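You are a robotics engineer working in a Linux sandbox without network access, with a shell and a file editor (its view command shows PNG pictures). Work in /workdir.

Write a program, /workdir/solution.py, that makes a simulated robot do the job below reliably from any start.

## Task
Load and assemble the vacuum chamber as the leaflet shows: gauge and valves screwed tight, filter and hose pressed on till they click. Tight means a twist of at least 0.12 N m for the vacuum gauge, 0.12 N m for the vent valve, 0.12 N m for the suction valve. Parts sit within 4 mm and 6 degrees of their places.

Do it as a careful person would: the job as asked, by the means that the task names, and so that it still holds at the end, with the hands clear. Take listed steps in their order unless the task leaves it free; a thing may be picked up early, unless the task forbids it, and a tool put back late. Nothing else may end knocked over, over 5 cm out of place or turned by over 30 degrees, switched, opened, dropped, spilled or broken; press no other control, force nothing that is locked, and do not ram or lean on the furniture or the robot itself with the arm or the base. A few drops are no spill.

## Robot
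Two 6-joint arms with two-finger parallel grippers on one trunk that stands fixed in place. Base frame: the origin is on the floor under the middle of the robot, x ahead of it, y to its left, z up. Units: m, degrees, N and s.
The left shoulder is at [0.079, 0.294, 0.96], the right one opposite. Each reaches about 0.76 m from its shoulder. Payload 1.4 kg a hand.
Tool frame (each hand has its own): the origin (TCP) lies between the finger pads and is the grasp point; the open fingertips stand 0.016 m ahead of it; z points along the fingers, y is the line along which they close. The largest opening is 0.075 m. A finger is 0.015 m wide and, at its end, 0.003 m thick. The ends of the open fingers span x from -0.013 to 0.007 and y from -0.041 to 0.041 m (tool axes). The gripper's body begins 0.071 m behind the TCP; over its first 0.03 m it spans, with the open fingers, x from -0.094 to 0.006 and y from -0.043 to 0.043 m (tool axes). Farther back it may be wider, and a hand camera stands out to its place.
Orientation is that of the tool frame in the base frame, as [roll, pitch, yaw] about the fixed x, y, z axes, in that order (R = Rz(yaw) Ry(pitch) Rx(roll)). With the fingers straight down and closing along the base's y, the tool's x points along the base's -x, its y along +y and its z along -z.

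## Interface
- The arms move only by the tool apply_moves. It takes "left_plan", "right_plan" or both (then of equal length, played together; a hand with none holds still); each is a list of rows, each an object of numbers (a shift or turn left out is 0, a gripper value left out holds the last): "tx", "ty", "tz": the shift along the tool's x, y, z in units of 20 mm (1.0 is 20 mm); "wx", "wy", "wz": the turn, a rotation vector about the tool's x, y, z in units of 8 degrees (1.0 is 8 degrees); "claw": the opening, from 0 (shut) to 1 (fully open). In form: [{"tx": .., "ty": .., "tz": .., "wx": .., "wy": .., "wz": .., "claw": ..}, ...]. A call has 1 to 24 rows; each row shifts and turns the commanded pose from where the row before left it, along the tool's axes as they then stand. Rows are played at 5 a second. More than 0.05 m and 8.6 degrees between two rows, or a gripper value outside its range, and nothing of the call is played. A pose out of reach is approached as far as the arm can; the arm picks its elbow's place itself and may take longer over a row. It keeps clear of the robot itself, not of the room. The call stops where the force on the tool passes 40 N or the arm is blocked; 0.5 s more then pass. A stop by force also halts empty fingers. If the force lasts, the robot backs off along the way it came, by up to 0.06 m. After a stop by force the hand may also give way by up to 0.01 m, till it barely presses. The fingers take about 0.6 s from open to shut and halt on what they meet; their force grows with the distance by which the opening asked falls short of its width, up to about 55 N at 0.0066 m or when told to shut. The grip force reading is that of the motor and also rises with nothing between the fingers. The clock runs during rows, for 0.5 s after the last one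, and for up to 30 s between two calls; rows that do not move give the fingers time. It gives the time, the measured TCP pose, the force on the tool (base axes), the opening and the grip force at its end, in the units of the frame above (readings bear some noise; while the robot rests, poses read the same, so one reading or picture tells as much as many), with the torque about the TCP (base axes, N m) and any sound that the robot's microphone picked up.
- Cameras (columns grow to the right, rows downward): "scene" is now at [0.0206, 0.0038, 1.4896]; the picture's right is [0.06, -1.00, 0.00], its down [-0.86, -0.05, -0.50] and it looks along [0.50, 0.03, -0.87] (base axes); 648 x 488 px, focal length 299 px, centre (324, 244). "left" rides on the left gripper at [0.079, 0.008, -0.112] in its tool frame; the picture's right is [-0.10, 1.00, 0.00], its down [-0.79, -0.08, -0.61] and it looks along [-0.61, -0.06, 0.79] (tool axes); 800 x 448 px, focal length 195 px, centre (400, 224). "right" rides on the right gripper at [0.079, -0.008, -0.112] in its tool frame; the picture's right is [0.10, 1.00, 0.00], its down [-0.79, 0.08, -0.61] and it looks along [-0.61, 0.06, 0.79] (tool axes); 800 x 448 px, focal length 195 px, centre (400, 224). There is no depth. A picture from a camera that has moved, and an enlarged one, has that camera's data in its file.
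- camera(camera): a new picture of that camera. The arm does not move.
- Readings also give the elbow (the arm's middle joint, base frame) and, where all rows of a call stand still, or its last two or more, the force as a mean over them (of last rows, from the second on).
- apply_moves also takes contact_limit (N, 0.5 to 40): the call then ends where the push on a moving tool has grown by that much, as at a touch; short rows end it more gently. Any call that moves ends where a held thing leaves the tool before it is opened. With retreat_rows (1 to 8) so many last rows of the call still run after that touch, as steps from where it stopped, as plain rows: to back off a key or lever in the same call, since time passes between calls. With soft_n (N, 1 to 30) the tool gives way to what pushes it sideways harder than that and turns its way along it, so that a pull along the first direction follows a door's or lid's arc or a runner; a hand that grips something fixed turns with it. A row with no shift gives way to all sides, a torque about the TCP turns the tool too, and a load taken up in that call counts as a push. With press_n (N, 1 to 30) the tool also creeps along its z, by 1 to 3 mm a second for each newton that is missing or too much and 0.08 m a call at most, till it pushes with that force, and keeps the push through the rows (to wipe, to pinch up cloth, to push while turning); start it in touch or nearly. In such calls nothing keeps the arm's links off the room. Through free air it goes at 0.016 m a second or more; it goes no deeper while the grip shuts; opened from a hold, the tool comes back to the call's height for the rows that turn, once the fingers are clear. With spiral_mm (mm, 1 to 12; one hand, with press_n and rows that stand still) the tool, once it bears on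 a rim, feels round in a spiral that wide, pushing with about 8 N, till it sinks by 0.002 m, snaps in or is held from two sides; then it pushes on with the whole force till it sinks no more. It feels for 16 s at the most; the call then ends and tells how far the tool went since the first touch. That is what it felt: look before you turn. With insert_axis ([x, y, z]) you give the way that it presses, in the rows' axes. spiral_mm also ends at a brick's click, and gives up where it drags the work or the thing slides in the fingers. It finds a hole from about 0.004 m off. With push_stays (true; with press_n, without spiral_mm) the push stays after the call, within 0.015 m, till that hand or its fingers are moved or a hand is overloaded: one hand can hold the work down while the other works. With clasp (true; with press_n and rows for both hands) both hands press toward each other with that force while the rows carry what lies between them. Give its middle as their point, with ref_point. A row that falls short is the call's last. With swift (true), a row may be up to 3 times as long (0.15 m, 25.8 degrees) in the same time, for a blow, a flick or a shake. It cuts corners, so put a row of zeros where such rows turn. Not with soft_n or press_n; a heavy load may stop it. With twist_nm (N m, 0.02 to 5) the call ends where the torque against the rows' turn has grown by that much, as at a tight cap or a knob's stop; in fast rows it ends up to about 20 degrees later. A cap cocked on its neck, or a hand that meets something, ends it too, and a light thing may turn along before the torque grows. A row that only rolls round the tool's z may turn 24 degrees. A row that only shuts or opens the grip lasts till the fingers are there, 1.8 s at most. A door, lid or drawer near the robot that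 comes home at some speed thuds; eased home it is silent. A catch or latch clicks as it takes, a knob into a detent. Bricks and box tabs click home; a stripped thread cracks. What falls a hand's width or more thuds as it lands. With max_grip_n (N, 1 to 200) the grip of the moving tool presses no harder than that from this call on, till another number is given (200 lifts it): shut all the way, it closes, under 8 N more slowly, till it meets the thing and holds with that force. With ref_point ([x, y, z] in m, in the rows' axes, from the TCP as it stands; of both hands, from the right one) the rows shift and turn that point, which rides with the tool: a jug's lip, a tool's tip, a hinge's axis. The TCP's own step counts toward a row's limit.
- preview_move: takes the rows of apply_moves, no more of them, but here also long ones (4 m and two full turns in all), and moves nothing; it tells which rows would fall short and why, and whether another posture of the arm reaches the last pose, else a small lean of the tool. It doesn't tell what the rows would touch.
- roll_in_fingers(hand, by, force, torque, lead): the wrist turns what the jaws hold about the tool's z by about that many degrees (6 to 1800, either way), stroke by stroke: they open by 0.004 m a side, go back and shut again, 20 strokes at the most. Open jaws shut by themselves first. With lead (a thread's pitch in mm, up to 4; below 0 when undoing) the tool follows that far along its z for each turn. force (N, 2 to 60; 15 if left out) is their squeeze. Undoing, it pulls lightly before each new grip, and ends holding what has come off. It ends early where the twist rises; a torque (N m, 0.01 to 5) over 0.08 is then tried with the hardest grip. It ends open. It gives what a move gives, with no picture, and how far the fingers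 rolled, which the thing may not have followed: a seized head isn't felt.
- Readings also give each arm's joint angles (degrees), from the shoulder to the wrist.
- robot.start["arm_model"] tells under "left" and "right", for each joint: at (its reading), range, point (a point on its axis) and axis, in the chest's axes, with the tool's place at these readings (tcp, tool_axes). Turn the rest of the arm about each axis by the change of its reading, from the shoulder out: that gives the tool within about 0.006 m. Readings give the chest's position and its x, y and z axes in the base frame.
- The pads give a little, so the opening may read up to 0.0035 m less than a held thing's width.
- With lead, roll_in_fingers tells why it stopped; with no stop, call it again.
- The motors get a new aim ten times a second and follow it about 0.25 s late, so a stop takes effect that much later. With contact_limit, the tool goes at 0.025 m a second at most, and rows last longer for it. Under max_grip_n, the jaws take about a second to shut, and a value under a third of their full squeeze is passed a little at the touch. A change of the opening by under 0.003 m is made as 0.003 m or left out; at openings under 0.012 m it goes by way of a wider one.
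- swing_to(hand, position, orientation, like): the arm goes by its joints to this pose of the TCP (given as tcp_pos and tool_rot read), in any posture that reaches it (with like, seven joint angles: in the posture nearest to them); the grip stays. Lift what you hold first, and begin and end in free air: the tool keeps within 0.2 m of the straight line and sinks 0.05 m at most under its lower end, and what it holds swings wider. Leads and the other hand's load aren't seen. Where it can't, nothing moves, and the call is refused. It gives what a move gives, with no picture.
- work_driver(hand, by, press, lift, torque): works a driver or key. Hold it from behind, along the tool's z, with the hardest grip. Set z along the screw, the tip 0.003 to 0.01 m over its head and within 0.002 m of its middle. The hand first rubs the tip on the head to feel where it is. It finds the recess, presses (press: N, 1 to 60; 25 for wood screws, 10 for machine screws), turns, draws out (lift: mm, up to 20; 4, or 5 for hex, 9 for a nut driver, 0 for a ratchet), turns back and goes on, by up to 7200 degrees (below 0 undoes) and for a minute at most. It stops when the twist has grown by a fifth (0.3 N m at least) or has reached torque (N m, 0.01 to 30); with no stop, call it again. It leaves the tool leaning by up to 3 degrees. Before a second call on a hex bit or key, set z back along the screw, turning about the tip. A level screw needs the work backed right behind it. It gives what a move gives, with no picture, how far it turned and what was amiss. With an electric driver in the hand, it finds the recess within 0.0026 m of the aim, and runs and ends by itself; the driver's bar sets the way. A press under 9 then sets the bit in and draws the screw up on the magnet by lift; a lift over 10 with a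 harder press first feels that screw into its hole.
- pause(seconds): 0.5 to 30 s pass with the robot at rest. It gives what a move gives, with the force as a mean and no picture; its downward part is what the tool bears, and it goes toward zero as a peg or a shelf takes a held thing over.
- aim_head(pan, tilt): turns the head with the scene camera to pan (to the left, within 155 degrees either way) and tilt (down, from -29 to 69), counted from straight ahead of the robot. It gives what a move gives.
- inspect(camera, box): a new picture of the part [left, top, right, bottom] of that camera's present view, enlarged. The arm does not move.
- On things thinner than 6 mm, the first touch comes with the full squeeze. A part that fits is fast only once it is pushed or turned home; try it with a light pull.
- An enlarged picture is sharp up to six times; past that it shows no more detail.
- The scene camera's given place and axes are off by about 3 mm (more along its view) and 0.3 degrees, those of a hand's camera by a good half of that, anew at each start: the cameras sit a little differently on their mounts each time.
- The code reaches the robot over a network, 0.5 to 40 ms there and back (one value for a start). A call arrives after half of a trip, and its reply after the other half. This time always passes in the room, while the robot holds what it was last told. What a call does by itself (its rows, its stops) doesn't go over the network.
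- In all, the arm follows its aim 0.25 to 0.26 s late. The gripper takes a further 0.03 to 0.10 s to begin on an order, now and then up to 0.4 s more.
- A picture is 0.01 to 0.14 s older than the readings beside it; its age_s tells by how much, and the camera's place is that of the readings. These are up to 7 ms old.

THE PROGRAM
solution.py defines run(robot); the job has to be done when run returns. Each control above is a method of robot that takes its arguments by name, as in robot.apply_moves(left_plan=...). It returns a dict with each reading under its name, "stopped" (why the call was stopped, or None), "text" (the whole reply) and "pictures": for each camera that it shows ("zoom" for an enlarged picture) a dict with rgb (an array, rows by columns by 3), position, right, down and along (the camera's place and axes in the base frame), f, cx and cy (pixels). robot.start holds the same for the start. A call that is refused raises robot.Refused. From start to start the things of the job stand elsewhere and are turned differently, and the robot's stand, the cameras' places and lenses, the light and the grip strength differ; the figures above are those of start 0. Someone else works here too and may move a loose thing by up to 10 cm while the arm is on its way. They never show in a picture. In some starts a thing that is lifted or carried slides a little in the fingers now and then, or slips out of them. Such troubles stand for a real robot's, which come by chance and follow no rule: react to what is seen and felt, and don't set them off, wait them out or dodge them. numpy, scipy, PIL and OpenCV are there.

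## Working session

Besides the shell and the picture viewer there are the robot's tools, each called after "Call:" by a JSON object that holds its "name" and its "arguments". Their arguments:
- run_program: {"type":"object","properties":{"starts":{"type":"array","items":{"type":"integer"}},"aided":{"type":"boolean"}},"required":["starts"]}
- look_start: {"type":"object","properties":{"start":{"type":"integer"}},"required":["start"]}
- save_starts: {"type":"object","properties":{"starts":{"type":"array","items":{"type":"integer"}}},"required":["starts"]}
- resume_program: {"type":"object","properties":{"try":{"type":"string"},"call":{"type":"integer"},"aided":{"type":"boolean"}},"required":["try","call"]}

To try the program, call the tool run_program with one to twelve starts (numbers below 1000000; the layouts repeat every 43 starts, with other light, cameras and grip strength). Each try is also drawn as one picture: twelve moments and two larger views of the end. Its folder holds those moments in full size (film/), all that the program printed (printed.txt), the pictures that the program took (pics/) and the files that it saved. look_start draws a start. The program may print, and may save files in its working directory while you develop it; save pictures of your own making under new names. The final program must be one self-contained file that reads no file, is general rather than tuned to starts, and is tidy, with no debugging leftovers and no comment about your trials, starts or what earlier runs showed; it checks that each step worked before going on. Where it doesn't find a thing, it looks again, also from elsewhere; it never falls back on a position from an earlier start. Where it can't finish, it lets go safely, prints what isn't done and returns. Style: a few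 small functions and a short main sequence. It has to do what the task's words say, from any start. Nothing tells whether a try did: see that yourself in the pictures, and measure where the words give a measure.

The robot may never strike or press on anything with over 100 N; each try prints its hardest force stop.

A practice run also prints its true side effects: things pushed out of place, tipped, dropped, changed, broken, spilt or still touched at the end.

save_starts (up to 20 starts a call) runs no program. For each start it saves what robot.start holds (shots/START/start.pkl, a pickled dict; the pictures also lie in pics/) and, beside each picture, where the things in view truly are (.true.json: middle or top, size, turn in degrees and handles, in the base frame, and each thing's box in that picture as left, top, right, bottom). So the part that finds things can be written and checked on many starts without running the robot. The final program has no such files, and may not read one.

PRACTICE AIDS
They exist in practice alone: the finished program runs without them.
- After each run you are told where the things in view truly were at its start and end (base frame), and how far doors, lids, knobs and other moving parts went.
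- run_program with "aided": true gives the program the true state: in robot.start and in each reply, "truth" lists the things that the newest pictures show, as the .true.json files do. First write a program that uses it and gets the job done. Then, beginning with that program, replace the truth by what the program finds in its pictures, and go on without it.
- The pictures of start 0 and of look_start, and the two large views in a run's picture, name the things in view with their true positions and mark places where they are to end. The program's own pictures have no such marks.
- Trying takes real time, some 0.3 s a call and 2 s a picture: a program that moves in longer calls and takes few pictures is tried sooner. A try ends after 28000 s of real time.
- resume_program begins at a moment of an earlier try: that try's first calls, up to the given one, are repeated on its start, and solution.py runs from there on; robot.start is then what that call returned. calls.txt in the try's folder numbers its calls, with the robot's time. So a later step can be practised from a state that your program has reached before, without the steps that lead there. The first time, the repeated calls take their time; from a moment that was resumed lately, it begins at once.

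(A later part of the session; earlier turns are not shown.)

```bash
cd /workdir; cat src/i_job.py
```

```text
# ---------------------------------------------------------------- taking and placing

def inspect_part(bench, arm, part):
    """Measures a loose part with the hand's camera."""
    picture = arm.look(part.middle + (part.hull - part.middle) * (1 + 0.02 / part.radius))
    blockers, before, middle = bench.blockers(part), part.T, part.middle
    score, T = settle(picture, part, blockers, 8, 10 if part.level else 180), part.T
    if score < (0.45 if part.level else 0.65):
        anew = try_at(picture, part, middle, 0.025, before[2, 3] if part.level else middle[2] - 0.014, blockers)
        score, T = (anew, part.T) if anew > score else (score, T)
    part.T = T if score > 0.33 else before
    if score <= 0.33:
        raise Trouble(f'the {part.name} is not where it was')


def inspect_load(bench, arm):
    """Measures how the part lies in the fingers."""
    part = arm.load
    part.T = arm.tool @ arm.held
    picture, blockers = arm.look(part.hull), bench.blockers(part)
    keyed = len(part.spins) > 1
    fit([picture], [part], {part: spread(6, 8 * keyed, 4, 4)}, blockers, (8, 4, 2))
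    if keyed and not part.level:
        spin_to_fit(picture, part, blockers, 45)
    fit([picture], [part], {part: spread(3, 5 * keyed, 2, 2)}, blockers, (2, 1, 0.5))
    if agreement(picture, part, blockers) < 0.3:
        raise Trouble(f'the {part.name} has slid in the fingers')
    arm.held = inv(arm.tool) @ part.T


def inspect_chamber(bench, arm, base, doubt=0.004):
    """Measures the chamber, and most closely this part of it."""
    chamber, keyed = bench.chamber(), len(base.spins) > 1
    picture, blockers = arm.look(np.vstack([part.hull for part in chamber])), bench.blockers()
    shift, missed = best_shift(picture, chamber, blockers, (TABLE - bench.parts['pot'].p[2]) * (doubt > 0.003) / 2 * UP, doubt)
    if missed > 0.7:
        raise Trouble(f'the {base.name} is not where it was')
    for part in chamber:
        part.T = shifted(part.T, shift)
    fit([picture], [base], {base: spread(0, 700 * doubt * keyed, 0.7, 0.4)}, blockers, (3, 1.5, 0.8) if keyed else (1, 0.7))


def hover_over(grasp):
    """The tool's pose over a grasp, with the fingertips clear of the part."""
    T = grasp.part.T @ grasp.pose
    return shifted(T, UP * np.clip(grasp.part.hull[:, 2].max() + 0.026 - T[2, 3], 0.025, 0.05))


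def approach(bench, part, choose):
    """Brings a hand over the part, till the grasp that is chosen after a close look is the one that it hovers over."""
    for looks in range(5):
        if (move := choose(grasps(bench, part))) is None:
            raise OutOfReach(f'no hand can take the {part.name} toward its place')
        grasp, goal = move
        if looks and hovers(grasp.arm, part.T @ grasp.pose):
            return grasp, goal
        park(bench, *(arm for arm in bench.arms if arm is not grasp.arm))
        travel(bench, grasp.arm, grasp.arm.raised(hover_over(grasp), 0.015), grasp.opening)
        inspect_part(bench, grasp.arm, part)
    raise Trouble(f'no grasp on the {part.name} holds up to a close look')


def pick(bench, grasp, lift=HOVER):
    arm, part = grasp.arm, grasp.part
    for _ in range(3):
        arm.creep(hover_over(grasp), 0.0015)
        before = part.T
        inspect_part(bench, arm, part)
        if len(part.spins) > 1 and not part.level:
            grasp.pose = spun(np.eye(4), bearing((inv(part.T) @ before)[:3, 0])) @ grasp.pose
        if gap(part.T, before)[0] < 0.003:
            break
    stopped = arm.line(part.T @ grasp.pose, 0.005, opening=grasp.opening, contact_limit=12)
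    if not stopped or gap(arm.tool, part.T @ grasp.pose)[0] < 0.004:
        arm.grip(0, part.squeeze)
    if abs(arm.width - grasp.width + 0.002) > 0.005:
        bench.misses.append(part.T @ grasp.pose)
        raise Trouble(f'the fingers missed the {part.name}')
    arm.load, arm.held, part.origin = part, inv(arm.tool) @ part.T, part.T
    if arm.rise(lift) or arm.width < 0.005:
        raise Trouble(f'the {part.name} did not come up')
    inspect_load(bench, arm)


def let_go(arm, lift=HOVER):
    """Opens the fingers a little and takes them up and away."""
    if arm.load:
        arm.load.T, arm.load = arm.tool @ arm.held, None
    arm.relax()
    arm.grip(arm.width + 0.012)
    arm.rise(lift)


def take_hold(bench, part):
    """Grips a part where it stands, as straight from above as can be; gives the arm."""
    def choose(options):
        return min(((grasp, None) for grasp in options), key=lambda move: move[0].cost + 5 * move[0].pose[2, 2], default=None)

    grasp, _ = approach(bench, part, choose)
    pick(bench, grasp, 0)
    return grasp.arm


def lay_down(bench, arm, goal):
    travel(bench, arm, arm.raised(goal @ inv(arm.held), 0.035))
    inspect_load(bench, arm)
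    arm.creep(shifted(goal, 0.012 * UP) @ inv(arm.held), 0.002)
    arm.line(shifted(goal, -0.003 * UP) @ inv(arm.held), 0.003)
    part = arm.load
    let_go(arm)
    part.T = goal


def fetch(bench, part, goals):
    """Picks a part up, by way of other places if that is needed; gives the arm, and the goal that it can bring the part to."""
    def choose(options):
        return best_move(bench, options, goals) or by_stopover(bench, part, options, goals)

    for _ in range(4):
        grasp, _ = approach(bench, part, choose)
        pick(bench, grasp)
        arm = grasp.arm
        if (move := choose([Grasp(arm, part, inv(arm.held), arm.width, arm.width, 0)])) is None:
            raise Trouble(f'the {part.name} cannot be set down as it is held')
        if any(move[1] is goal for goal, _ in goals):
            return arm, move[1]
        lay_down(bench, arm, move[1])
    raise Trouble(f'the {part.name} comes no nearer to its place')


def line_up(bench, arm, base, offset):
    """Brings the part in the hand exactly over its place, at this offset from the base. A wide part first stays aside to clear the view."""
    part, top = arm.load, arm.raised(base.T @ offset @ inv(arm.held), arm.load.hover[0])
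    asides = [shifted(top, 0.05 * heading(bearing(-top[:3, 0]) + way)) for way in (0, 50, -50, 100, -100) if part.radius > 0.07]
    travel(bench, arm, next((T for T in asides if joint_room(arm.posture(T)) > 3 and crowding(arm, T, arm.width, bench.obstacles(part)) == 0), top))
    for k in range(5):
        inspect_load(bench, arm)
        inspect_chamber(bench, arm, base, 0.0015 if k else 0.004)
        place = base.T @ offset
        if k and length(flat(part.p - place[:3, 3])) < 0.0007 + 0.0002 * k and angle(part.axis, UP) < 1.5:
            return
        arm.creep(shifted(place, part.hover[1] * UP) @ inv(arm.held), 0.0008, arm.held[:3, 3])


def bring(bench, part, base, offsets):
    """Fetches a part and holds it over one of these places on the base, each with a cost; gives the arm and the place."""
    arm, goal = fetch(bench, part, [(base.T @ offset, cost) for offset, cost in offsets])
    offset = inv(base.T) @ goal
    line_up(bench, arm, base, offset)
    return arm, offset


def any_turn(offset):
    return [(spun(offset, spin), 0) for spin in range(0, 360, 10)]


def sits(bench, arm, part, base, offset, sideways=0.0035, height=0.003):
    """Whether the hand's camera sees a part, which has been let go, in its place."""
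    inspect_chamber(bench, arm, base)
    part.T = base.T @ offset
    picture, blockers = arm.look(part.hull), bench.blockers(part)
    for reaches in ((5, 2.5), (1.5, 0.8)):
        fit([picture], [part], {part: spread(3, 10 * (len(part.spins) > 1), 3, 3)}, blockers, reaches)
    if agreement(picture, part, blockers) < 0.25:
        raise Trouble(f'the {part.name} is not seen in its place')
    miss = inv(base.T @ offset) @ part.T
    if length(miss[:2, 3]) > sideways or miss[2, 3] > height or angle(miss[:3, 2], UP) > 3:
        return False
    part.T = base.T @ offset @ frame(turn(UP, bearing(miss[:3, 0])), flat(carry(miss, 1.5 * part.pivot[2] * UP)))
    return True


def seat(bench, part, base, offsets):
    """Sets a part into one of these places on the base."""
    for _ in range(3):
        arm, offset = bring(bench, part, base, offsets)
        arm.line(shifted(base.T @ offset, -0.002 * UP) @ inv(arm.held), 0.004)
        let_go(arm, max(part.hover[0] - 0.02, HOVER))
        if sits(bench, arm, part, base, offset):
            part.base = base
            return
    raise Trouble(f'the {part.name} does not sit right')
```

```bash
cd /workdir; cat src/j_steps.py src/k_main.py
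```

```text
# ---------------------------------------------------------------- the steps of the leaflet

FULL_THREAD = 3 * 360
STEADY = 6


def under_hose(bench, middle, radius):
    return int((np.linalg.norm(bench.hose.points[:, :2] - middle[:2], axis=1) < radius).sum())


def draw_out(bench, part):
    """Draws a flat part out from under the hose."""
    obstacles, goals = bench.obstacles(part, bench.table, bench.hose), []
    for way, distance in product(range(0, 360, 15), np.arange(0.06, 0.25, 0.03)):
        stations = [shifted(part.T, heading(way) * step) for step in np.linspace(0.02, distance, 6)]
        on_bench = bench.area.find_simplex(stations[-1][:2, 3]) >= 0
        if on_bench and min(clearance(carry(T, part.skin), 0, obstacles) for T in stations) > 0.004:
            crossed = sum(under_hose(bench, T[:3, 3], 0.09) for T in stations) * distance
            goals.append((stations[-1], crossed / 100 + under_hose(bench, stations[-1][:3, 3], 0.115) / 20 + 4 * distance))

    grasp, goal = approach(bench, part, lambda options: best_move(bench, options, goals))
    pick(bench, grasp, 0.006)
    arm = grasp.arm
    arm.line(shifted(goal, 0.006 * UP) @ inv(arm.held), 0.008)
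    arm.line(shifted(goal, -0.002 * UP) @ inv(arm.held), 0.003)
    let_go(arm)


def lift_hose_off(bench, part):
    """Takes the hose off a part by laying its coupler far away from that."""
    coupler = bench.parts['coupler']
    away = unit(flat(coupler.middle - part.p))
    goals = [(shifted(coupler.T, away * distance), 0.15 - distance) for distance in (0.12, 0.08, 0.04, 0)]
    grasp, goal = approach(bench, coupler, lambda options: best_move(bench, options, goals))
    pick(bench, grasp, 0.2)
    lay_down(bench, grasp.arm, goal)


def uncover(bench, part, means):
    for _ in range(3):
        if under_hose(bench, part.p, part.corners[:, 0].max() - 0.004) < 10:
            return
        means(bench, part)
        survey(bench)
        look_for(bench, part, [TABLE])


def load_carrier(bench, carrier):
    uncover(bench, carrier, lift_hose_off)
    seat(bench, carrier, bench.parts['pot'], [(spun(at(0, 0, 6), spin), 0) for spin in (0, 180)])


def load_cup(bench, cup):
    carrier = bench.parts['carrier']
    free = [ring for ring in (at(42.1, 0, 3.8), at(-42.1, 0, 3.8))
            if not any(part.base is carrier and gap(part.T, carrier.T @ ring)[0] < 0.03 for part in bench.known())]
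    seat(bench, cup, carrier, [offset for ring in free for offset in any_turn(ring)])


def fit_gasket(bench, gasket):
    uncover(bench, gasket, draw_out)
    seat(bench, gasket, bench.parts['pot'], any_turn(at(0, 0, 74.5)))


def close_lid(bench, lid):
    gasket, pot = bench.parts['gasket'], bench.parts['pot']
    seat(bench, lid, gasket, [(spun(at(0, 0, 8.5), bearing(pot.T[:3, 0]) - bearing(gasket.T[:3, 0])), 0)])


def stud_of(part, height):
    return at(*PORTS[STUDS[part.name]][:2], height)


def swing(arm, T, first, last, press=0.0, **options):
    """Turns the tool about the vertical, from so many degrees clockwise of the pose T to so many."""
    angles = np.linspace(first, last, int(abs(last - first) / 7.8) + 2)
    return arm.play(arm.aims_along([yawed(T, -a) for a in angles], press), **options)


def stand_on(bench, part, lid, offsets):
    """Stands a fitting on its stud or nipple, with a bit of a turn to help it down; gives the arm, which still holds it."""
    arm, offset = bring(bench, part, lid, offsets)
    for _ in range(4):
        place = lid.T @ offset
        arm.line(shifted(place, -0.002 * UP) @ inv(arm.held), 0.002)
        turns = (spun(place, -spin) @ inv(arm.held) for spin in range(0, 11 if part.spare else 41, 5))
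        poses = list(takewhile(lambda T: joint_room(arm.posture(T)) > 2 and crowding(arm, T, arm.width, bench.obstacles(part)) < 1, turns))
        arm.play(arm.aims_along([arm.tool, *(poses or [arm.tool])], 3))
        arm.relax()
        inspect_load(bench, arm)
        inspect_chamber(bench, arm, lid)
        miss = carry(inv(lid.T @ offset), part.p)
        if length(miss[:2]) < 0.0022 and miss[2] < 0.0015:
            return arm
        arm.rise(0.02)
        line_up(bench, arm, lid, offset)
    raise Trouble(f'the {part.name} does not find its place on the lid')


def wind(arm, start, sweep, loose):
    """One stroke: in one go as far as the fitting is surely loose, then by steps. Gives the turn, and whether the fitting came to a stand."""
    def gone():
        return (bearing(start[:3, 1]) - bearing(arm.tool[:3, 1]) + 30) % 360 - 30

    arm.line(start, press=STEADY)
    if loose > 10 and swing(arm, start, 0, min(loose, sweep), STEADY, twist_nm=0.45):
        arm.line(yawed(start, -gone()), press=STEADY)
    while (before := gone()) < sweep - 4:
        swing(arm, start, before, before + 5, STEADY)
        if gone() - before < 2.3:
            return gone(), True
    return gone(), False


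def tighten(bench, part, lid):
    """Screws a fitting down, stroke by stroke, till it holds against the wrist; gives the arm."""
    stud, opening = stud_of(part, 23), (part.holds[0][2] + 20) / 1000
    planned = (lid.T @ stud)[:3, 3]
    arm, first, sweep = best_stroke(bench, part, planned)
    park(bench, *(other for other in bench.arms if other is not arm))
    travel(bench, arm, arm.raised(first, 0.05), opening)
    if not sits(bench, arm, part, lid, stud_of(part, 25.5 - min(part.turned / FULL_THREAD, 1) * 4.8), 0.003, 0.0025):
        part.base = None
        raise Trouble(f'the {part.name} does not stand on its stud')
    for k in range(6 * 360 // sweep):
        start = shifted(first, (lid.T @ stud)[:3, 3] - planned)
        if k:
            arm.nudge_to(start)
        else:
            arm.creep(arm.raised(start, 0.04), 0.0015)
            arm.line(start, 0.006)
        arm.grip(0, 45)
        if arm.width < 0.015:
            part.base = None
            raise Trouble(f'the {part.name} has left its stud')
        gone, stands = wind(arm, start, sweep, 0.86 * FULL_THREAD - part.turned)
        part.turned += gone
        arm.relax()
        arm.grip(opening)
        if stands and (part.turned > 0.8 * FULL_THREAD or gone < 5):
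            return arm
        swing(arm, start, gone, 0)
        inspect_chamber(bench, arm, lid)
    raise Trouble(f'the {part.name} does not get tight')


def true_up(bench, lid):
    """Turns the lid back by its knob if it has crept round."""
    def askew():
        return wrap(bearing(lid.T[:3, 0]) - bearing(bench.parts['pot'].T[:3, 0]))

    if abs(askew()) > 3.5:
        arm = take_hold(bench, lid)
        for _ in range(4):
            if abs(askew()) > 1.2:
                arm.line(yawed(lid.T, -askew() - 2 * np.sign(askew())) @ inv(arm.held))
                arm.relax()
                inspect_load(bench, arm)
        let_go(arm, 0.06)
        lid.T = frame(turn(UP, bearing(lid.T[:3, 0])), carry(lid.base.T, 0.0085 * UP))
        inspect_chamber(bench, arm, lid)


def make_fast(bench, arm, part, height):
    """Checks that a fitting, which has been let go, is down on its seat; from then on it is a piece of the lid."""
    lid = bench.parts['lid']
    part.T = lid.T @ stud_of(part, height)
    if len(part.spins) > 1:
        spin_to_fit(arm.look(part.hull), part, bench.blockers(part))
    if not sits(bench, arm, part, lid, inv(lid.T) @ part.T, 0.003, 0.0025):
        raise Trouble(f'the {part.name} is not down on its seat')
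    part.T = lid.T @ spun(stud_of(part, height), bearing((inv(lid.T) @ part.T)[:3, 0]))
    lid.absorb(part)


def screw_on(bench, part):
    lid = bench.parts['lid']
    if part.base is None:
        let_go(stand_on(bench, part, lid, any_turn(stud_of(part, 25.5))))
        part.base, part.turned = lid, 0
    if part.T is not None:
        arm = tighten(bench, part, lid)
        arm.rise(0.05)
        make_fast(bench, arm, part, 20.7)
    true_up(bench, lid)


def push_home(arm, lid):
    """Presses the fitting in the hand down till it clicks, harder and harder as far as the wrist bears it."""
    part = arm.load
    home = frame(turn(UP, bearing(part.T[:3, 0])), (lid.T @ stud_of(part, 61.4))[:3, 3]) @ inv(arm.held)
    most = min(35, 2.6 / np.abs(leverage(arm.hand, arm.q)[3:]).max())
    for press in np.arange(2, most, 4):
        if arm.clicked or arm.line(home, 0.003, press) or length(flat(arm.tool[:3, 3] - home[:3, 3])) > 0.007:
            break
    let_go(arm)


def press_on(bench, part):
    lid = bench.parts['lid']
    offsets = any_turn(stud_of(part, 72))
    if part.spare:
        offsets = [(offset, abs(wrap(bearing(offset[:3, 0]) - 110)) / 60) for offset, _ in offsets]
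    for arm in bench.arms:
        arm.clicked = False
    arm = stand_on(bench, part, lid, offsets)
    for _ in range(3):
        push_home(arm, lid)
        if arm.clicked:
            return make_fast(bench, arm, part, 61.4)
        arm = take_hold(bench, part)
        inspect_chamber(bench, arm, lid)
    raise Trouble(f'the {part.name} does not click home')
# ---------------------------------------------------------------- the job

STAGES = [(load_carrier, ['carrier']), (load_cup, ['first cup', 'second cup']), (fit_gasket, ['gasket']), (close_lid, ['lid']),
          (screw_on, ['gauge', 'suction valve', 'vent valve']), (press_on, ['filter', 'coupler'])]
FLOORS = {'carrier': [6], 'first cup': [10], 'second cup': [10], 'gasket': [74.5], 'lid': [83], 'filter': [150], 'coupler': [150]}


def clear_hands(bench):
    """Puts down what a hand still holds, where it came from, and takes the hands away."""
    for arm in bench.arms:
        if arm.load and arm.width > 0.005:
            put_back(bench, arm)
        arm.load = None
        if arm.tool[2, 3] < TABLE + 0.2:
            let_go(arm, 0.06)
    park(bench)


def put_back(bench, arm):
    """Sets the part in the hand down where it came from or, with no way there, on what is under it."""
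    goal = arm.load.origin @ inv(arm.held)
    try:
        arm.rise(0.03)
        travel(bench, arm, arm.raised(goal, 0.035))
    except Trouble:
        goal = shifted(arm.tool, (goal[2, 3] - arm.tool[2, 3]) * UP)
    arm.line(goal, 0.004, contact_limit=10)
    let_go(arm)


def do_stage(bench, step, names, undone):
    """Does a step for each of its parts; after a mishap it looks at everything anew, and the part goes to the end of the line."""
    line = list(names)
    for _ in range(4 + 3 * len(names)):
        part = bench.parts[line[0]]
        try:
            look_for(bench, bench.parts['pot'], [TABLE])
            look_for(bench, part, [TABLE, TABLE + FLOORS.get(part.name, [100])[0] / 1000])
            step(bench, part)
            undone.remove(line.pop(0))
        except Trouble as trouble:
            print(trouble)
            line.append(line.pop(0))
            clear_hands(bench)
            survey(bench)
        if not line:
            return
    raise Trouble('too many mishaps')


def run(robot):
    bench, undone = Bench(robot), [name for _, names in STAGES for name in names]
    try:
        robot.aim_head(pan=0, tilt=60)
        survey(bench)
        for arm in bench.arms:
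            calibrate(bench, arm)
        for step, names in STAGES:
            if step in (screw_on, fit_gasket):
                survey(bench)
            do_stage(bench, step, names, undone)
        park(bench)
    except (Trouble, robot.Refused) as trouble:
        print(f'{trouble}; not done: {", ".join(undone)}')
        clear_hands(bench)
```

```bash
cd /workdir; cat src/g_plan.py src/e_parts.py
```

```text
# ---------------------------------------------------------------- the workplace, and ways through it

HOVER = 0.04
PARKED = np.array([65, 0, 100, 65, 90, 0.0])


class Bench:
    """The robot, and what it knows of its workplace."""

    def __init__(self, robot):
        self.robot, self.hose, self.spots, self.area, self.misses = robot, Cloud([]), [], None, []
        self.arms = [Arm(robot, hand) for hand in SIDE]
        self.parts = {part.name: part for part in kit()}
        self.table = Body(frame(p=TABLE * UP), [box('grey', (150, 1000), (-900, 900), (-100, 0))])
        self.trunk = Body(np.eye(4), [box('grey', (-300, 171), (-425, 425), (850, 900)), box('black', (-100, 50), (-60, 60), (900, 1500))])

    def known(self, *without):
        return [part for part in self.parts.values() if part.T is not None and part not in without]

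    def obstacles(self, *without):
        return [body for body in (self.trunk, self.table, self.hose, *self.known()) if body not in without]

    def blockers(self, *without):
        return [*self.known(*without), *(body for arm in self.arms for body in arm.bodies())]

    def chamber(self):
        """The pot and what has been put in and on it."""
        return [part for part in self.known() if part.base or part.name == 'pot']


def clearance(points, radii, obstacles, least=0.04):
    """The least gap between these balls and the obstacles, if it is under least."""
    radii = np.broadcast_to(radii, len(points))
    for body in obstacles:
        away = points - body.middle
        near = np.einsum('ij,ij->i', away, away) < (body.radius + least + radii) ** 2
        if near.any():
            least = min(least, (body.distance(points[near]) - radii[near]).min())
    return least


def arm_balls(arm, q, T, opening):
    """Balls that stand for the forearm, the wrist and the hand; the fingertips may come nearer to things than the rest."""
    joints, points = chain(arm.hand, q)[1], gripper(round(opening * 1000))[1]
    links = np.vstack([np.linspace(joints[2], joints[3], 7), np.linspace(joints[3], joints[4], 3)])
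    radii = np.interp(points[:, 2], [-0.1, -0.04, 0.01], [0.008, 0.003, -0.002])
    return np.vstack([links, carry(T, points)]), np.r_[np.full(len(links), LINK_RADIUS), radii]


def strain(arm, T, height=0.03):
    """How near the arm comes to its limits at the pose T and that high over it; infinite if it can't get there."""
    if T[2, 2] > -0.3 or T[2, 0] < -0.8 or abs(T[2, 1]) > 0.3 or joint_room(q := arm.posture(T)) < 3:
        return np.inf
    over = arm.posture(shifted(T, height * UP))
    room = min(joint_room(q), joint_room(over))
    return np.inf if room < 3 else max(0, 1 - room / 15) + max(0, 0.7 - over[2] / 60) + (angle(T[:3, 2], -UP) / 70) ** 2 + 2 * abs(T[2, 1])


def crowding(arm, T, opening, obstacles):
    """How near the arm comes to things at the pose T; infinite if it would touch them."""
    q = arm.posture(T)
    free = 0 if q is None else clearance(*arm_balls(arm, q, T, opening), obstacles, 0.008)
    return np.inf if free < 0.0025 else 1 - free / 0.008


class Grasp:
    """A way to hold a part: the tool's pose in the part's frame, and how wide the fingers come and go."""

    def __init__(self, arm, part, pose, width, opening, cost):
        self.arm, self.part, self.pose, self.width, self.opening, self.cost = arm, part, pose, width, opening, cost


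def pinches(part):
    """Poses of the tool in the part's frame, each with the width that it pinches and a cost; across its ends comes last."""
    level = bearing(part.T[2, :3]) if abs(part.axis[2]) < 0.98 else 0
    for spin in range(0, 360, 15):
        around = spun(np.eye(4), level + spin)
        for pitch, (k, (out, height, width)) in product(LEVEL if part.level else ANY_PITCH, enumerate(part.holds)):
            yield around @ tool_down([0, out / 1000, height / 1000], 0, pitch), width, 0.2 * k
        for roll in () if part.level else (90, -90):
            yield spun(around @ tool_down(part.pivot[2] * UP, 0, 90), roll), 2000 * part.pivot[2], 0.5


def grasps(bench, part):
    """The ways to take a part as it lies, the best first; those that a hand is close to already are preferred."""
    found, obstacles = [], bench.obstacles(part)
    lowest = part.hull[:, 2].min()
    resting = shifted(part.T, UP * (TABLE - lowest if lowest < TABLE + 0.005 else 0))
    for (deep, width, worse), arm in product(pinches(part), bench.arms):
        T = resting @ deep
        effort = worse + strain(arm, T) + 0.5 * (not hovers(arm, T)) if T[2, 2] < -0.55 else np.inf
        effort += sum(length(T[:3, 3] - miss[:3, 3]) < 0.02 and abs(T[:3, 1] @ miss[:3, 1]) > 0.9 for miss in bench.misses)
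        for back, extra in product((0, 4, 7, 9, 10.5, 12), (24, 13, 7)) if effort < np.inf else ():
            pose, opening = deep @ at(0, 0, -back), min(width + extra, 75) / 1000
            if carry(T, np.array([[6, 0, 16 - back], [-8, 0, 16 - back]]) / 1000)[:, 2].min() < TABLE + 0.0007 or part.pinched(pose, width):
                continue
            cost = effort + back / 10 + 8 / extra + crowding(arm, resting @ pose, opening, obstacles)
            if cost < np.inf and clearance(*arm_balls(arm, arm.posture(T), part.T @ pose, opening), [part]) > 0.002:
                found.append(Grasp(arm, part, pose, width / 1000, opening, cost))
                break
    return sorted(found, key=lambda grasp: grasp.cost)


def hovers(arm, T):
    """Whether the tool is over the pose T."""
    return gap(arm.tool, T)[1] < 16 and length(flat(arm.tool[:3, 3] - T[:3, 3])) < 0.035


def best_move(bench, options, goals):
    """The grasp and the goal (one of these poses of the part, each with a cost) that go best together, or None."""
    best, least, goals = None, np.inf, sorted(goals, key=lambda pair: pair[1])
    ups = np.reshape([goal[2, :3] for goal, _ in goals], (-1, 3))
    for grasp in options:
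        obstacles, leans = bench.obstacles(grasp.part), ups @ grasp.pose[:3, :3]
        for k in np.flatnonzero((np.abs(leans[:, 1]) < 0.2) & (leans[:, 2] < -0.3)):
            goal, cost = goals[k][0], grasp.cost + goals[k][1]
            if cost < least and (cost := cost + strain(grasp.arm, goal @ grasp.pose, grasp.part.hover[0])) < least:
                cost += crowding(grasp.arm, goal @ grasp.pose, grasp.width + 0.009, obstacles)
                best, least = ((grasp, goal), cost) if cost < least else (best, least)
    return best


def stopovers(bench, part, goals):
    """Poses on the bench, each with a cost, from which a part is easier to bring to one of the goals."""
    obstacles, (_, height, width), spots, poses = bench.obstacles(part), part.holds[0], [], []

    def effort(arm, point, yaw, pitch):
        T = tool_down(point, yaw, pitch)
        return min(20, (cost := strain(arm, T)) + (cost < np.inf and crowding(arm, T, (width + 15) / 1000, obstacles)))

    last = {(arm, pitch): min(effort(arm, goals[0][0][:3, 3] + height / 1000 * UP, yaw, pitch) for yaw in range(0, 360, 15))
            for arm in bench.arms for pitch in (25, -50)}
    for spot in [flat(part.p) + TABLE * UP] * part.level + list(bench.spots):
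        room = clearance(carry(frame(p=spot), part.skin), 0, bench.obstacles(part, bench.table), 0.06)
        if room > (0.006 if part.level else 0.03) and all(length(spot - other) > 0.05 for other, _ in spots):
            spots.append((spot, 30 * (0.06 - room) + 3 * length(spot - goals[0][0][:3, 3])))
    for spot, cost in spots:
        standing = min(last[arm, 25] + effort(arm, spot + height / 1000 * UP, bearing(spot - shoulder(arm.hand)), 25) for arm in bench.arms)
        for spin in range(0, 360, 15):
            T = frame(turn(UP, spin), spot)
            poses.append((T, cost + standing + (min(gap(T, goal)[1] for goal, _ in goals) / 40 if len(goals) < 3 else 0)))
        for yaw in () if part.level else range(0, 360, 20):
            lying = min(last[arm, -50] + effort(arm, spot + 0.016 * UP, yaw, 40) + abs(wrap(yaw - bearing(spot - shoulder(arm.hand)))) / 90 for arm in bench.arms)
            for tilt, spin in product((part.rests[0], 105), (75, 90, 105, 255, 270, 285) if part.spare else range(0, 360, 15)):
                poses.append((lying_at(part, spot, turn(UP, yaw + 180) @ turn([0, 1, 0], tilt) @ turn(UP, spin)), cost + lying + tilt / 10))
    return poses


def lying_at(part, spot, R):
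    return frame(R, flat(spot - R @ part.pivot) + (TABLE + 0.002 - (part.corners @ R[2]).min()) * UP)


def by_stopover(bench, part, options, goals):
    """The best move to a stopover; if possible to one from which a goal is reached in one more."""
    poses, first, here = stopovers(bench, part, goals), None, part.T
    for _ in range(7):
        if (move := best_move(bench, options[:60], poses)) is None:
            break
        first, T = first or move, move[1]
        settled = T[:3, :3] if T[2, 2] > 0.9 else turn(np.cross(UP, T[:3, 2]), part.rests[0] - angle(T[:3, 2], UP)) @ T[:3, :3]
        part.T = lying_at(part, carry(T, part.pivot), settled)
        onward, part.T = best_move(bench, [grasp for grasp in grasps(bench, part) if grasp.cost < 3.3], goals), here
        if onward:
            return move
        poses = [(other, cost) for other, cost in poses if length(other[:3, 3] - T[:3, 3]) > 0.04 or other[:3, 2] @ T[:3, 2] < 0.7]
    return first


def best_stroke(bench, part, axis):
    """The arm that takes a fitting farthest clockwise round this point in one go, its tool's first pose, and the turn."""
    obstacles, (_, height, width), best = bench.obstacles(part), part.holds[0], (0, None, [])
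    for arm, pitch in product(bench.arms, range(0, 56, 5)):
        front, run = bearing(axis - shoulder(arm.hand)), []
        for yaw in range(130, -131, -5):
            T = tool_down(axis + height / 1000 * UP, front + yaw, pitch)
            free = joint_room(q := arm.posture(T)) > 5 and q[2] > 28 and crowding(arm, T, (width + 20) / 1000, obstacles) < 0.3
            run = run + [T] if free else []
            worth = min(5 * len(run), 185) - 1.5 * pitch + 90
            if len(run) > 6 and worth > best[0]:
                best = worth, arm, run
    if not best[1]:
        raise Trouble(f'no arm can turn the {part.name}')
    _, arm, run = best
    return arm, run[max(0, len(run) - 37) // 2], min(180, 5 * len(run) - 5)


def lifted(arm, T, height, lean):
    """A posture with the tool at that height, drawn in and leaning out (by no more than lean) as far as that needs."""
    outward = unit(flat(T[:3, 3] - shoulder(arm.hand)))
    for k in range(25):
        R = turn(np.cross(outward, UP), min(2.5 * k, lean)) @ T[:3, :3]
        q = arm.posture(frame(R, flat(T[:3, 3]) + height * UP - outward * k * (0.006 if lean < 90 else 0.002)))
        if joint_room(q) > 1.5:
            return q


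def route(arm, stations, lean):
    """Postures, a row apart, on the way through these; a load leans by no more than so many degrees."""
    path = []
    for a, b in zip(stations, stations[1:]):
        distance, degrees = gap(arm.pose(a), arm.pose(b))
        n = int(max(distance / 0.036, degrees / 7.5, np.abs(b - a).max() / 7.5)) + 1
        path += list(np.linspace(a, b, n + 1)[1:])
    for k, T in enumerate(map(arm.pose, path[:-1]) if lean < 90 else ()):
        if (over := angle(axis := (T @ arm.held)[:3, 2], UP) - lean) > 0:
            path[k] = arm.posture(frame(turn(np.cross(axis, UP), over) @ T[:3, :3], T[:3, 3]))
    return path if min(map(joint_room, path)) > min(0.5, joint_room(stations[0]) - 1) else None


def way_free(arm, q, opening, obstacles):
    T = arm.pose(q)
    points, radii = arm_balls(arm, q, T, opening)
    if arm.load:
        points, radii = np.vstack([points, carry(T @ arm.held, arm.load.skin)]), np.r_[radii, np.zeros(len(arm.load.skin))]
    return clearance(points, radii, obstacles)


def travel(bench, arm, goal, opening=None):
    """Takes the tool to the goal, over whatever stands in the way."""
    start, end = arm.posture(arm.tool), arm.posture(goal)
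    if start is None or joint_room(end) < 0.5:
        raise Trouble(f'a pose is out of the {arm.hand} arm\'s reach')
    obstacles, wide = bench.obstacles(arm.load), max(arm.width, opening or 0)
    ends = [(arm.pose(q)[:3, 3], way_free(arm, q, wide, obstacles)) for q in (start, end)]
    best, shortfall = None, np.inf
    leans, top = (5, 15, 28) if arm.load and arm.load.level else [90], max(p[2] for p, _ in ends)
    for lean, ahead, rise in product(leans, (0, 0.29), (None, 0, 0.03, 0.06, 0.09, 0.12, 0.16, 0.2)):
        over = [lifted(arm, shifted(T, [max(0, ahead - T[0, 3]), 0, 0]), top + rise, lean) for T in (arm.tool, goal) if rise is not None]
        path = None if any(q is None for q in over) else route(arm, [start, *over, end], lean)
        if path:
            needs = [min(0.03, *(free + 0.25 * length(arm.pose(q)[:3, 3] - p) - 0.004 for p, free in ends)) for q in path]
            lack = max(need - way_free(arm, q, wide, obstacles) for q, need in zip(path, needs))
            best, shortfall = (path, lack) if lack < shortfall else (best, shortfall)
        if shortfall <= 0:
            break
    if shortfall > 0.02:
        raise Trouble(f'the {arm.hand} arm finds no free way')
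    arm.lag = np.zeros(6)
    stopped = arm.play([chain(arm.hand, q)[0] for q in best + best[-1:] * 2], opening)
    if stopped:
        raise Trouble(f'the {arm.hand} arm was stopped: {stopped}')


def park(bench, *arms):
    for arm in arms or bench.arms:
        goal = arm.pose(PARKED * [SIDE[arm.hand], 1, 1, 1, 1, 1])
        if gap(arm.tool, goal)[0] > 0.03:
            travel(bench, arm, goal)
# ---------------------------------------------------------------- the parts (measures in millimetres, z up from the foot)

TABLE = 0.74
PORTS = {'black': (0, 56, 3.6), 'blue': (-48.5, -28, 5.3), 'red': (48.5, -28, 4.3)}
STUDS = {'gauge': 'black', 'suction valve': 'blue', 'coupler': 'blue', 'vent valve': 'red', 'filter': 'red'}
SIDEWAYS = frame(turn([0, 1, 0], 90))
LEVEL = range(-30, 41, 10)
ANY_PITCH = range(-180, 180, 10)


class Part(Body):
    """A thing on the bench.

    marks: patches to find it by, each (colour, height, inner radius, outer radius, how far from its middle)
    holds: where to pinch it, each (distance from the axis, height, width)
    rests: the tilts at which it may lie; spins: the turns about its axis that can be told apart
    hover: the heights over its place to which it is brought, and at which it is lined up
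    spare: a piece that the fingers must keep off; base: the part that it has been mounted on
    """

    def __init__(self, name, solids, marks, holds=(), squeeze=45, rests=(0,), spins=(0,), hover=(30, 8), spare=None):
        super().__init__(None, solids)
        self.name, self.marks, self.holds, self.squeeze, self.hover = name, marks, holds, squeeze, np.array(hover) / 1000
        self.rests, self.spins, self.spare, self.base, self.origin, self.turned = rests, spins, spare, None, None, 0
        self.level, self.colours = rests == (0,), sorted({solid.colour for solid in solids} - {'grey'})
        self.skin = np.vstack([solid.skin(0.015) for solid in solids])

    def pinched(self, pose, width):
        """Whether fingers at this pose in the part's frame would shut on the piece that has to be spared."""
        return self.spare is not None and self.spare.distance(carry(pose, gripper(round(width))[1])).min() < 0.002

    def absorb(self, fitting):
        """Makes a fitting that is fast on this part a piece of it."""
        self.shape(self.solids + [solid.moved(inv(self.T) @ fitting.T) for solid in fitting.solids])
        fitting.T, fitting.base = None, self


def valve(name, colour, nut):
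    solids = [hexagon('brass', 0, 10.6, nut), Round(colour, (10.6, 15.3), nut / 2 + 0.1), hexagon('brass', 15.3, 40.7, 21.1, 30),
              Round('grey', (40.7, 51.2), 3.55), Round('grey', (51.2, 53.8), (3.55, 2.5)), box(colour, (11.4, 14.2), (-4.1, 4.1), (17.4, 38.7))]
    return Part(name, solids, [('brass', 12, 0, 11, 12)], [(0, z, 24) for z in (30, 22, 37, 8)], rests=(91, 0, 65, 115), spins=range(0, 360, 15))


def cup(name):
    solids = [Round('grey', (1.4, 6), 18.8), Round('grey', (6, 57), (18.3, 22), (17, 20.9)), Round('grey', (57, 57.8), 23.25, 20.9),
              Round('white', (57.8, 58), 23.25, 20.9), Round('purple', (40.3, 40.4), 19.7)]
    return Part(name, solids, [('purple', 40, 0, 17, 12)], [(0, 50, 43), (0, 56, 45), (0, 61, 46), (0, 65, 46)], squeeze=10, hover=(95, 18))


def kit():
    pot = [Round('grey', (5.5, 6), 80), Round('grey', (6, 83.8), 80, 76.9), Round('grey', (83.8, 85), (80, 78.5), 76.9)]
    carrier = [Round('green', (1.5, 3.8), 75.1), Round('green', (3.8, 65.8), 7.7), Round('green', (65.8, 68), (7.7, 6))]
    carrier += [Round('green', (3.8, 13), 22, 20.2, at(x, 0)) for x in (-42.1, 42.1)]
    gasket = [Round('red', (0, 10.5), 86.6, 82), Round('red', (10.5, 14), 86.6, 73.9), Round('red', (14, 15), 86.6, (73.9, 74.7))]
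    lid = [Round('grey', (6, 17), (85.8, 85.3)), Round('black', (17, 39.5), 12), Round('black', (39.5, 41), (12, 10.8))]
    for colour, (x, y, stud) in PORTS.items():
        lid += [Round(colour, (17, 20.7), 14.8, place=at(x, y)), Round('brass', (20.7, 27.8), stud, place=at(x, y))]
    gauge = [hexagon('brass', 0, 11, 20.1), hexagon('brass', 11, 19, 16.4), Round('brass', (19, 30.1), 6.7), Round('black', (30.1, 46.2), 23.95),
             Round('black', (46.2, 47.7), (23.95, 22.3)), Round('white', (47.7, 48), 22.25)]
    air_filter = [Round('black', (0, 12.7), 8.8, bore=3.8), Round('tan', (12.7, 29.1), 8.8), Round('tan', (29.1, 33.6), (8.8, 6.1))]
    barb = at(0, 0, 21.5) @ SIDEWAYS
    coupler = [Round('grey', (0, 13.1), 11, bore=4.4), Round('blue', (13.1, 29.3), 11), Round('blue', (29.3, 32.5), (11, 9)),
               Round('brass', (10, 17), 3.8, place=barb), Round('blue', (17, 26), 3.9, place=barb)]
    holder = [box('wood', (-135, 135), (-30, 30), (0, 15))]
    pump = [Round('blue', (-74, 18), 44, place=at(0, 0, 58) @ SIDEWAYS), box('grey', (18, 70), (-38, 38), (10, 100)),
            box('black', (-62, 74), (-45, 45), (0, 10)), box('black', (-55, 50), (-7, 7), (122, 137))]
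    leaflet = [box('white', (-210, 210), (0, 4), (0, 297)).moved(frame(turn([1, 0, 0], -27)))]
    return [Part('carrier', carrier, [('green', 4, 0, 70, 15)], [(0, 57, 15.4)], squeeze=55, spins=range(0, 180, 6), hover=(105, 87)),
            Part('gasket', gasket, [('red', 12, 73, 88, 12)], [(80, 10, 13)], squeeze=25, hover=(50, 16)),
            Part('pump', pump, [('blue', 70, 0, 38, 60)], spins=range(0, 360, 10)),
            Part('leaflet', leaflet, [('white', 80, 0, 80, 200)], spins=range(-130, -49, 4)), cup('first cup'), cup('second cup'),
            Part('lid', lid, [('blue', 20, 6, 15, 70), ('red', 20, 6, 15, 70)], [(0, 29, 25)], squeeze=55, spins=range(0, 360, 6), hover=(45, 12)),
            Part('pot', pot, [('edge', 85, 76, 82, 0)]), Part('holder', holder, [('wood', 15, 0, 28, 130)], spins=range(0, 180, 3)),
            Part('gauge', gauge, [('white', 48, 0, 20, 14), ('brass', 15, 0, 9, 26), ('black', 20, 0, 20, 20)], [(0, 38, 48)],
                 rests=(68, 0, 180, 153), spins=range(0, 60, 15)),
            valve('suction valve', 'blue', 20.3), valve('vent valve', 'red', 19.7),
            Part('filter', air_filter, [('tan', 9, 0, 9, 10), ('black', 9, 0, 7, 16)], [(0, z, 17.6) for z in (20, 15, 25, 7)], rests=(92, 0, 65, 115),
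                 hover=(35, 18)),
            Part('coupler', coupler, [('blue', 12, 0, 10, 12)], [(0, z, 22) for z in (22, 10, 6.5, 4)], rests=(90, 0), spins=range(0, 360, 15),
                 hover=(35, 18), spare=Round('blue', (10, 45), 4.5, place=barb))]
```

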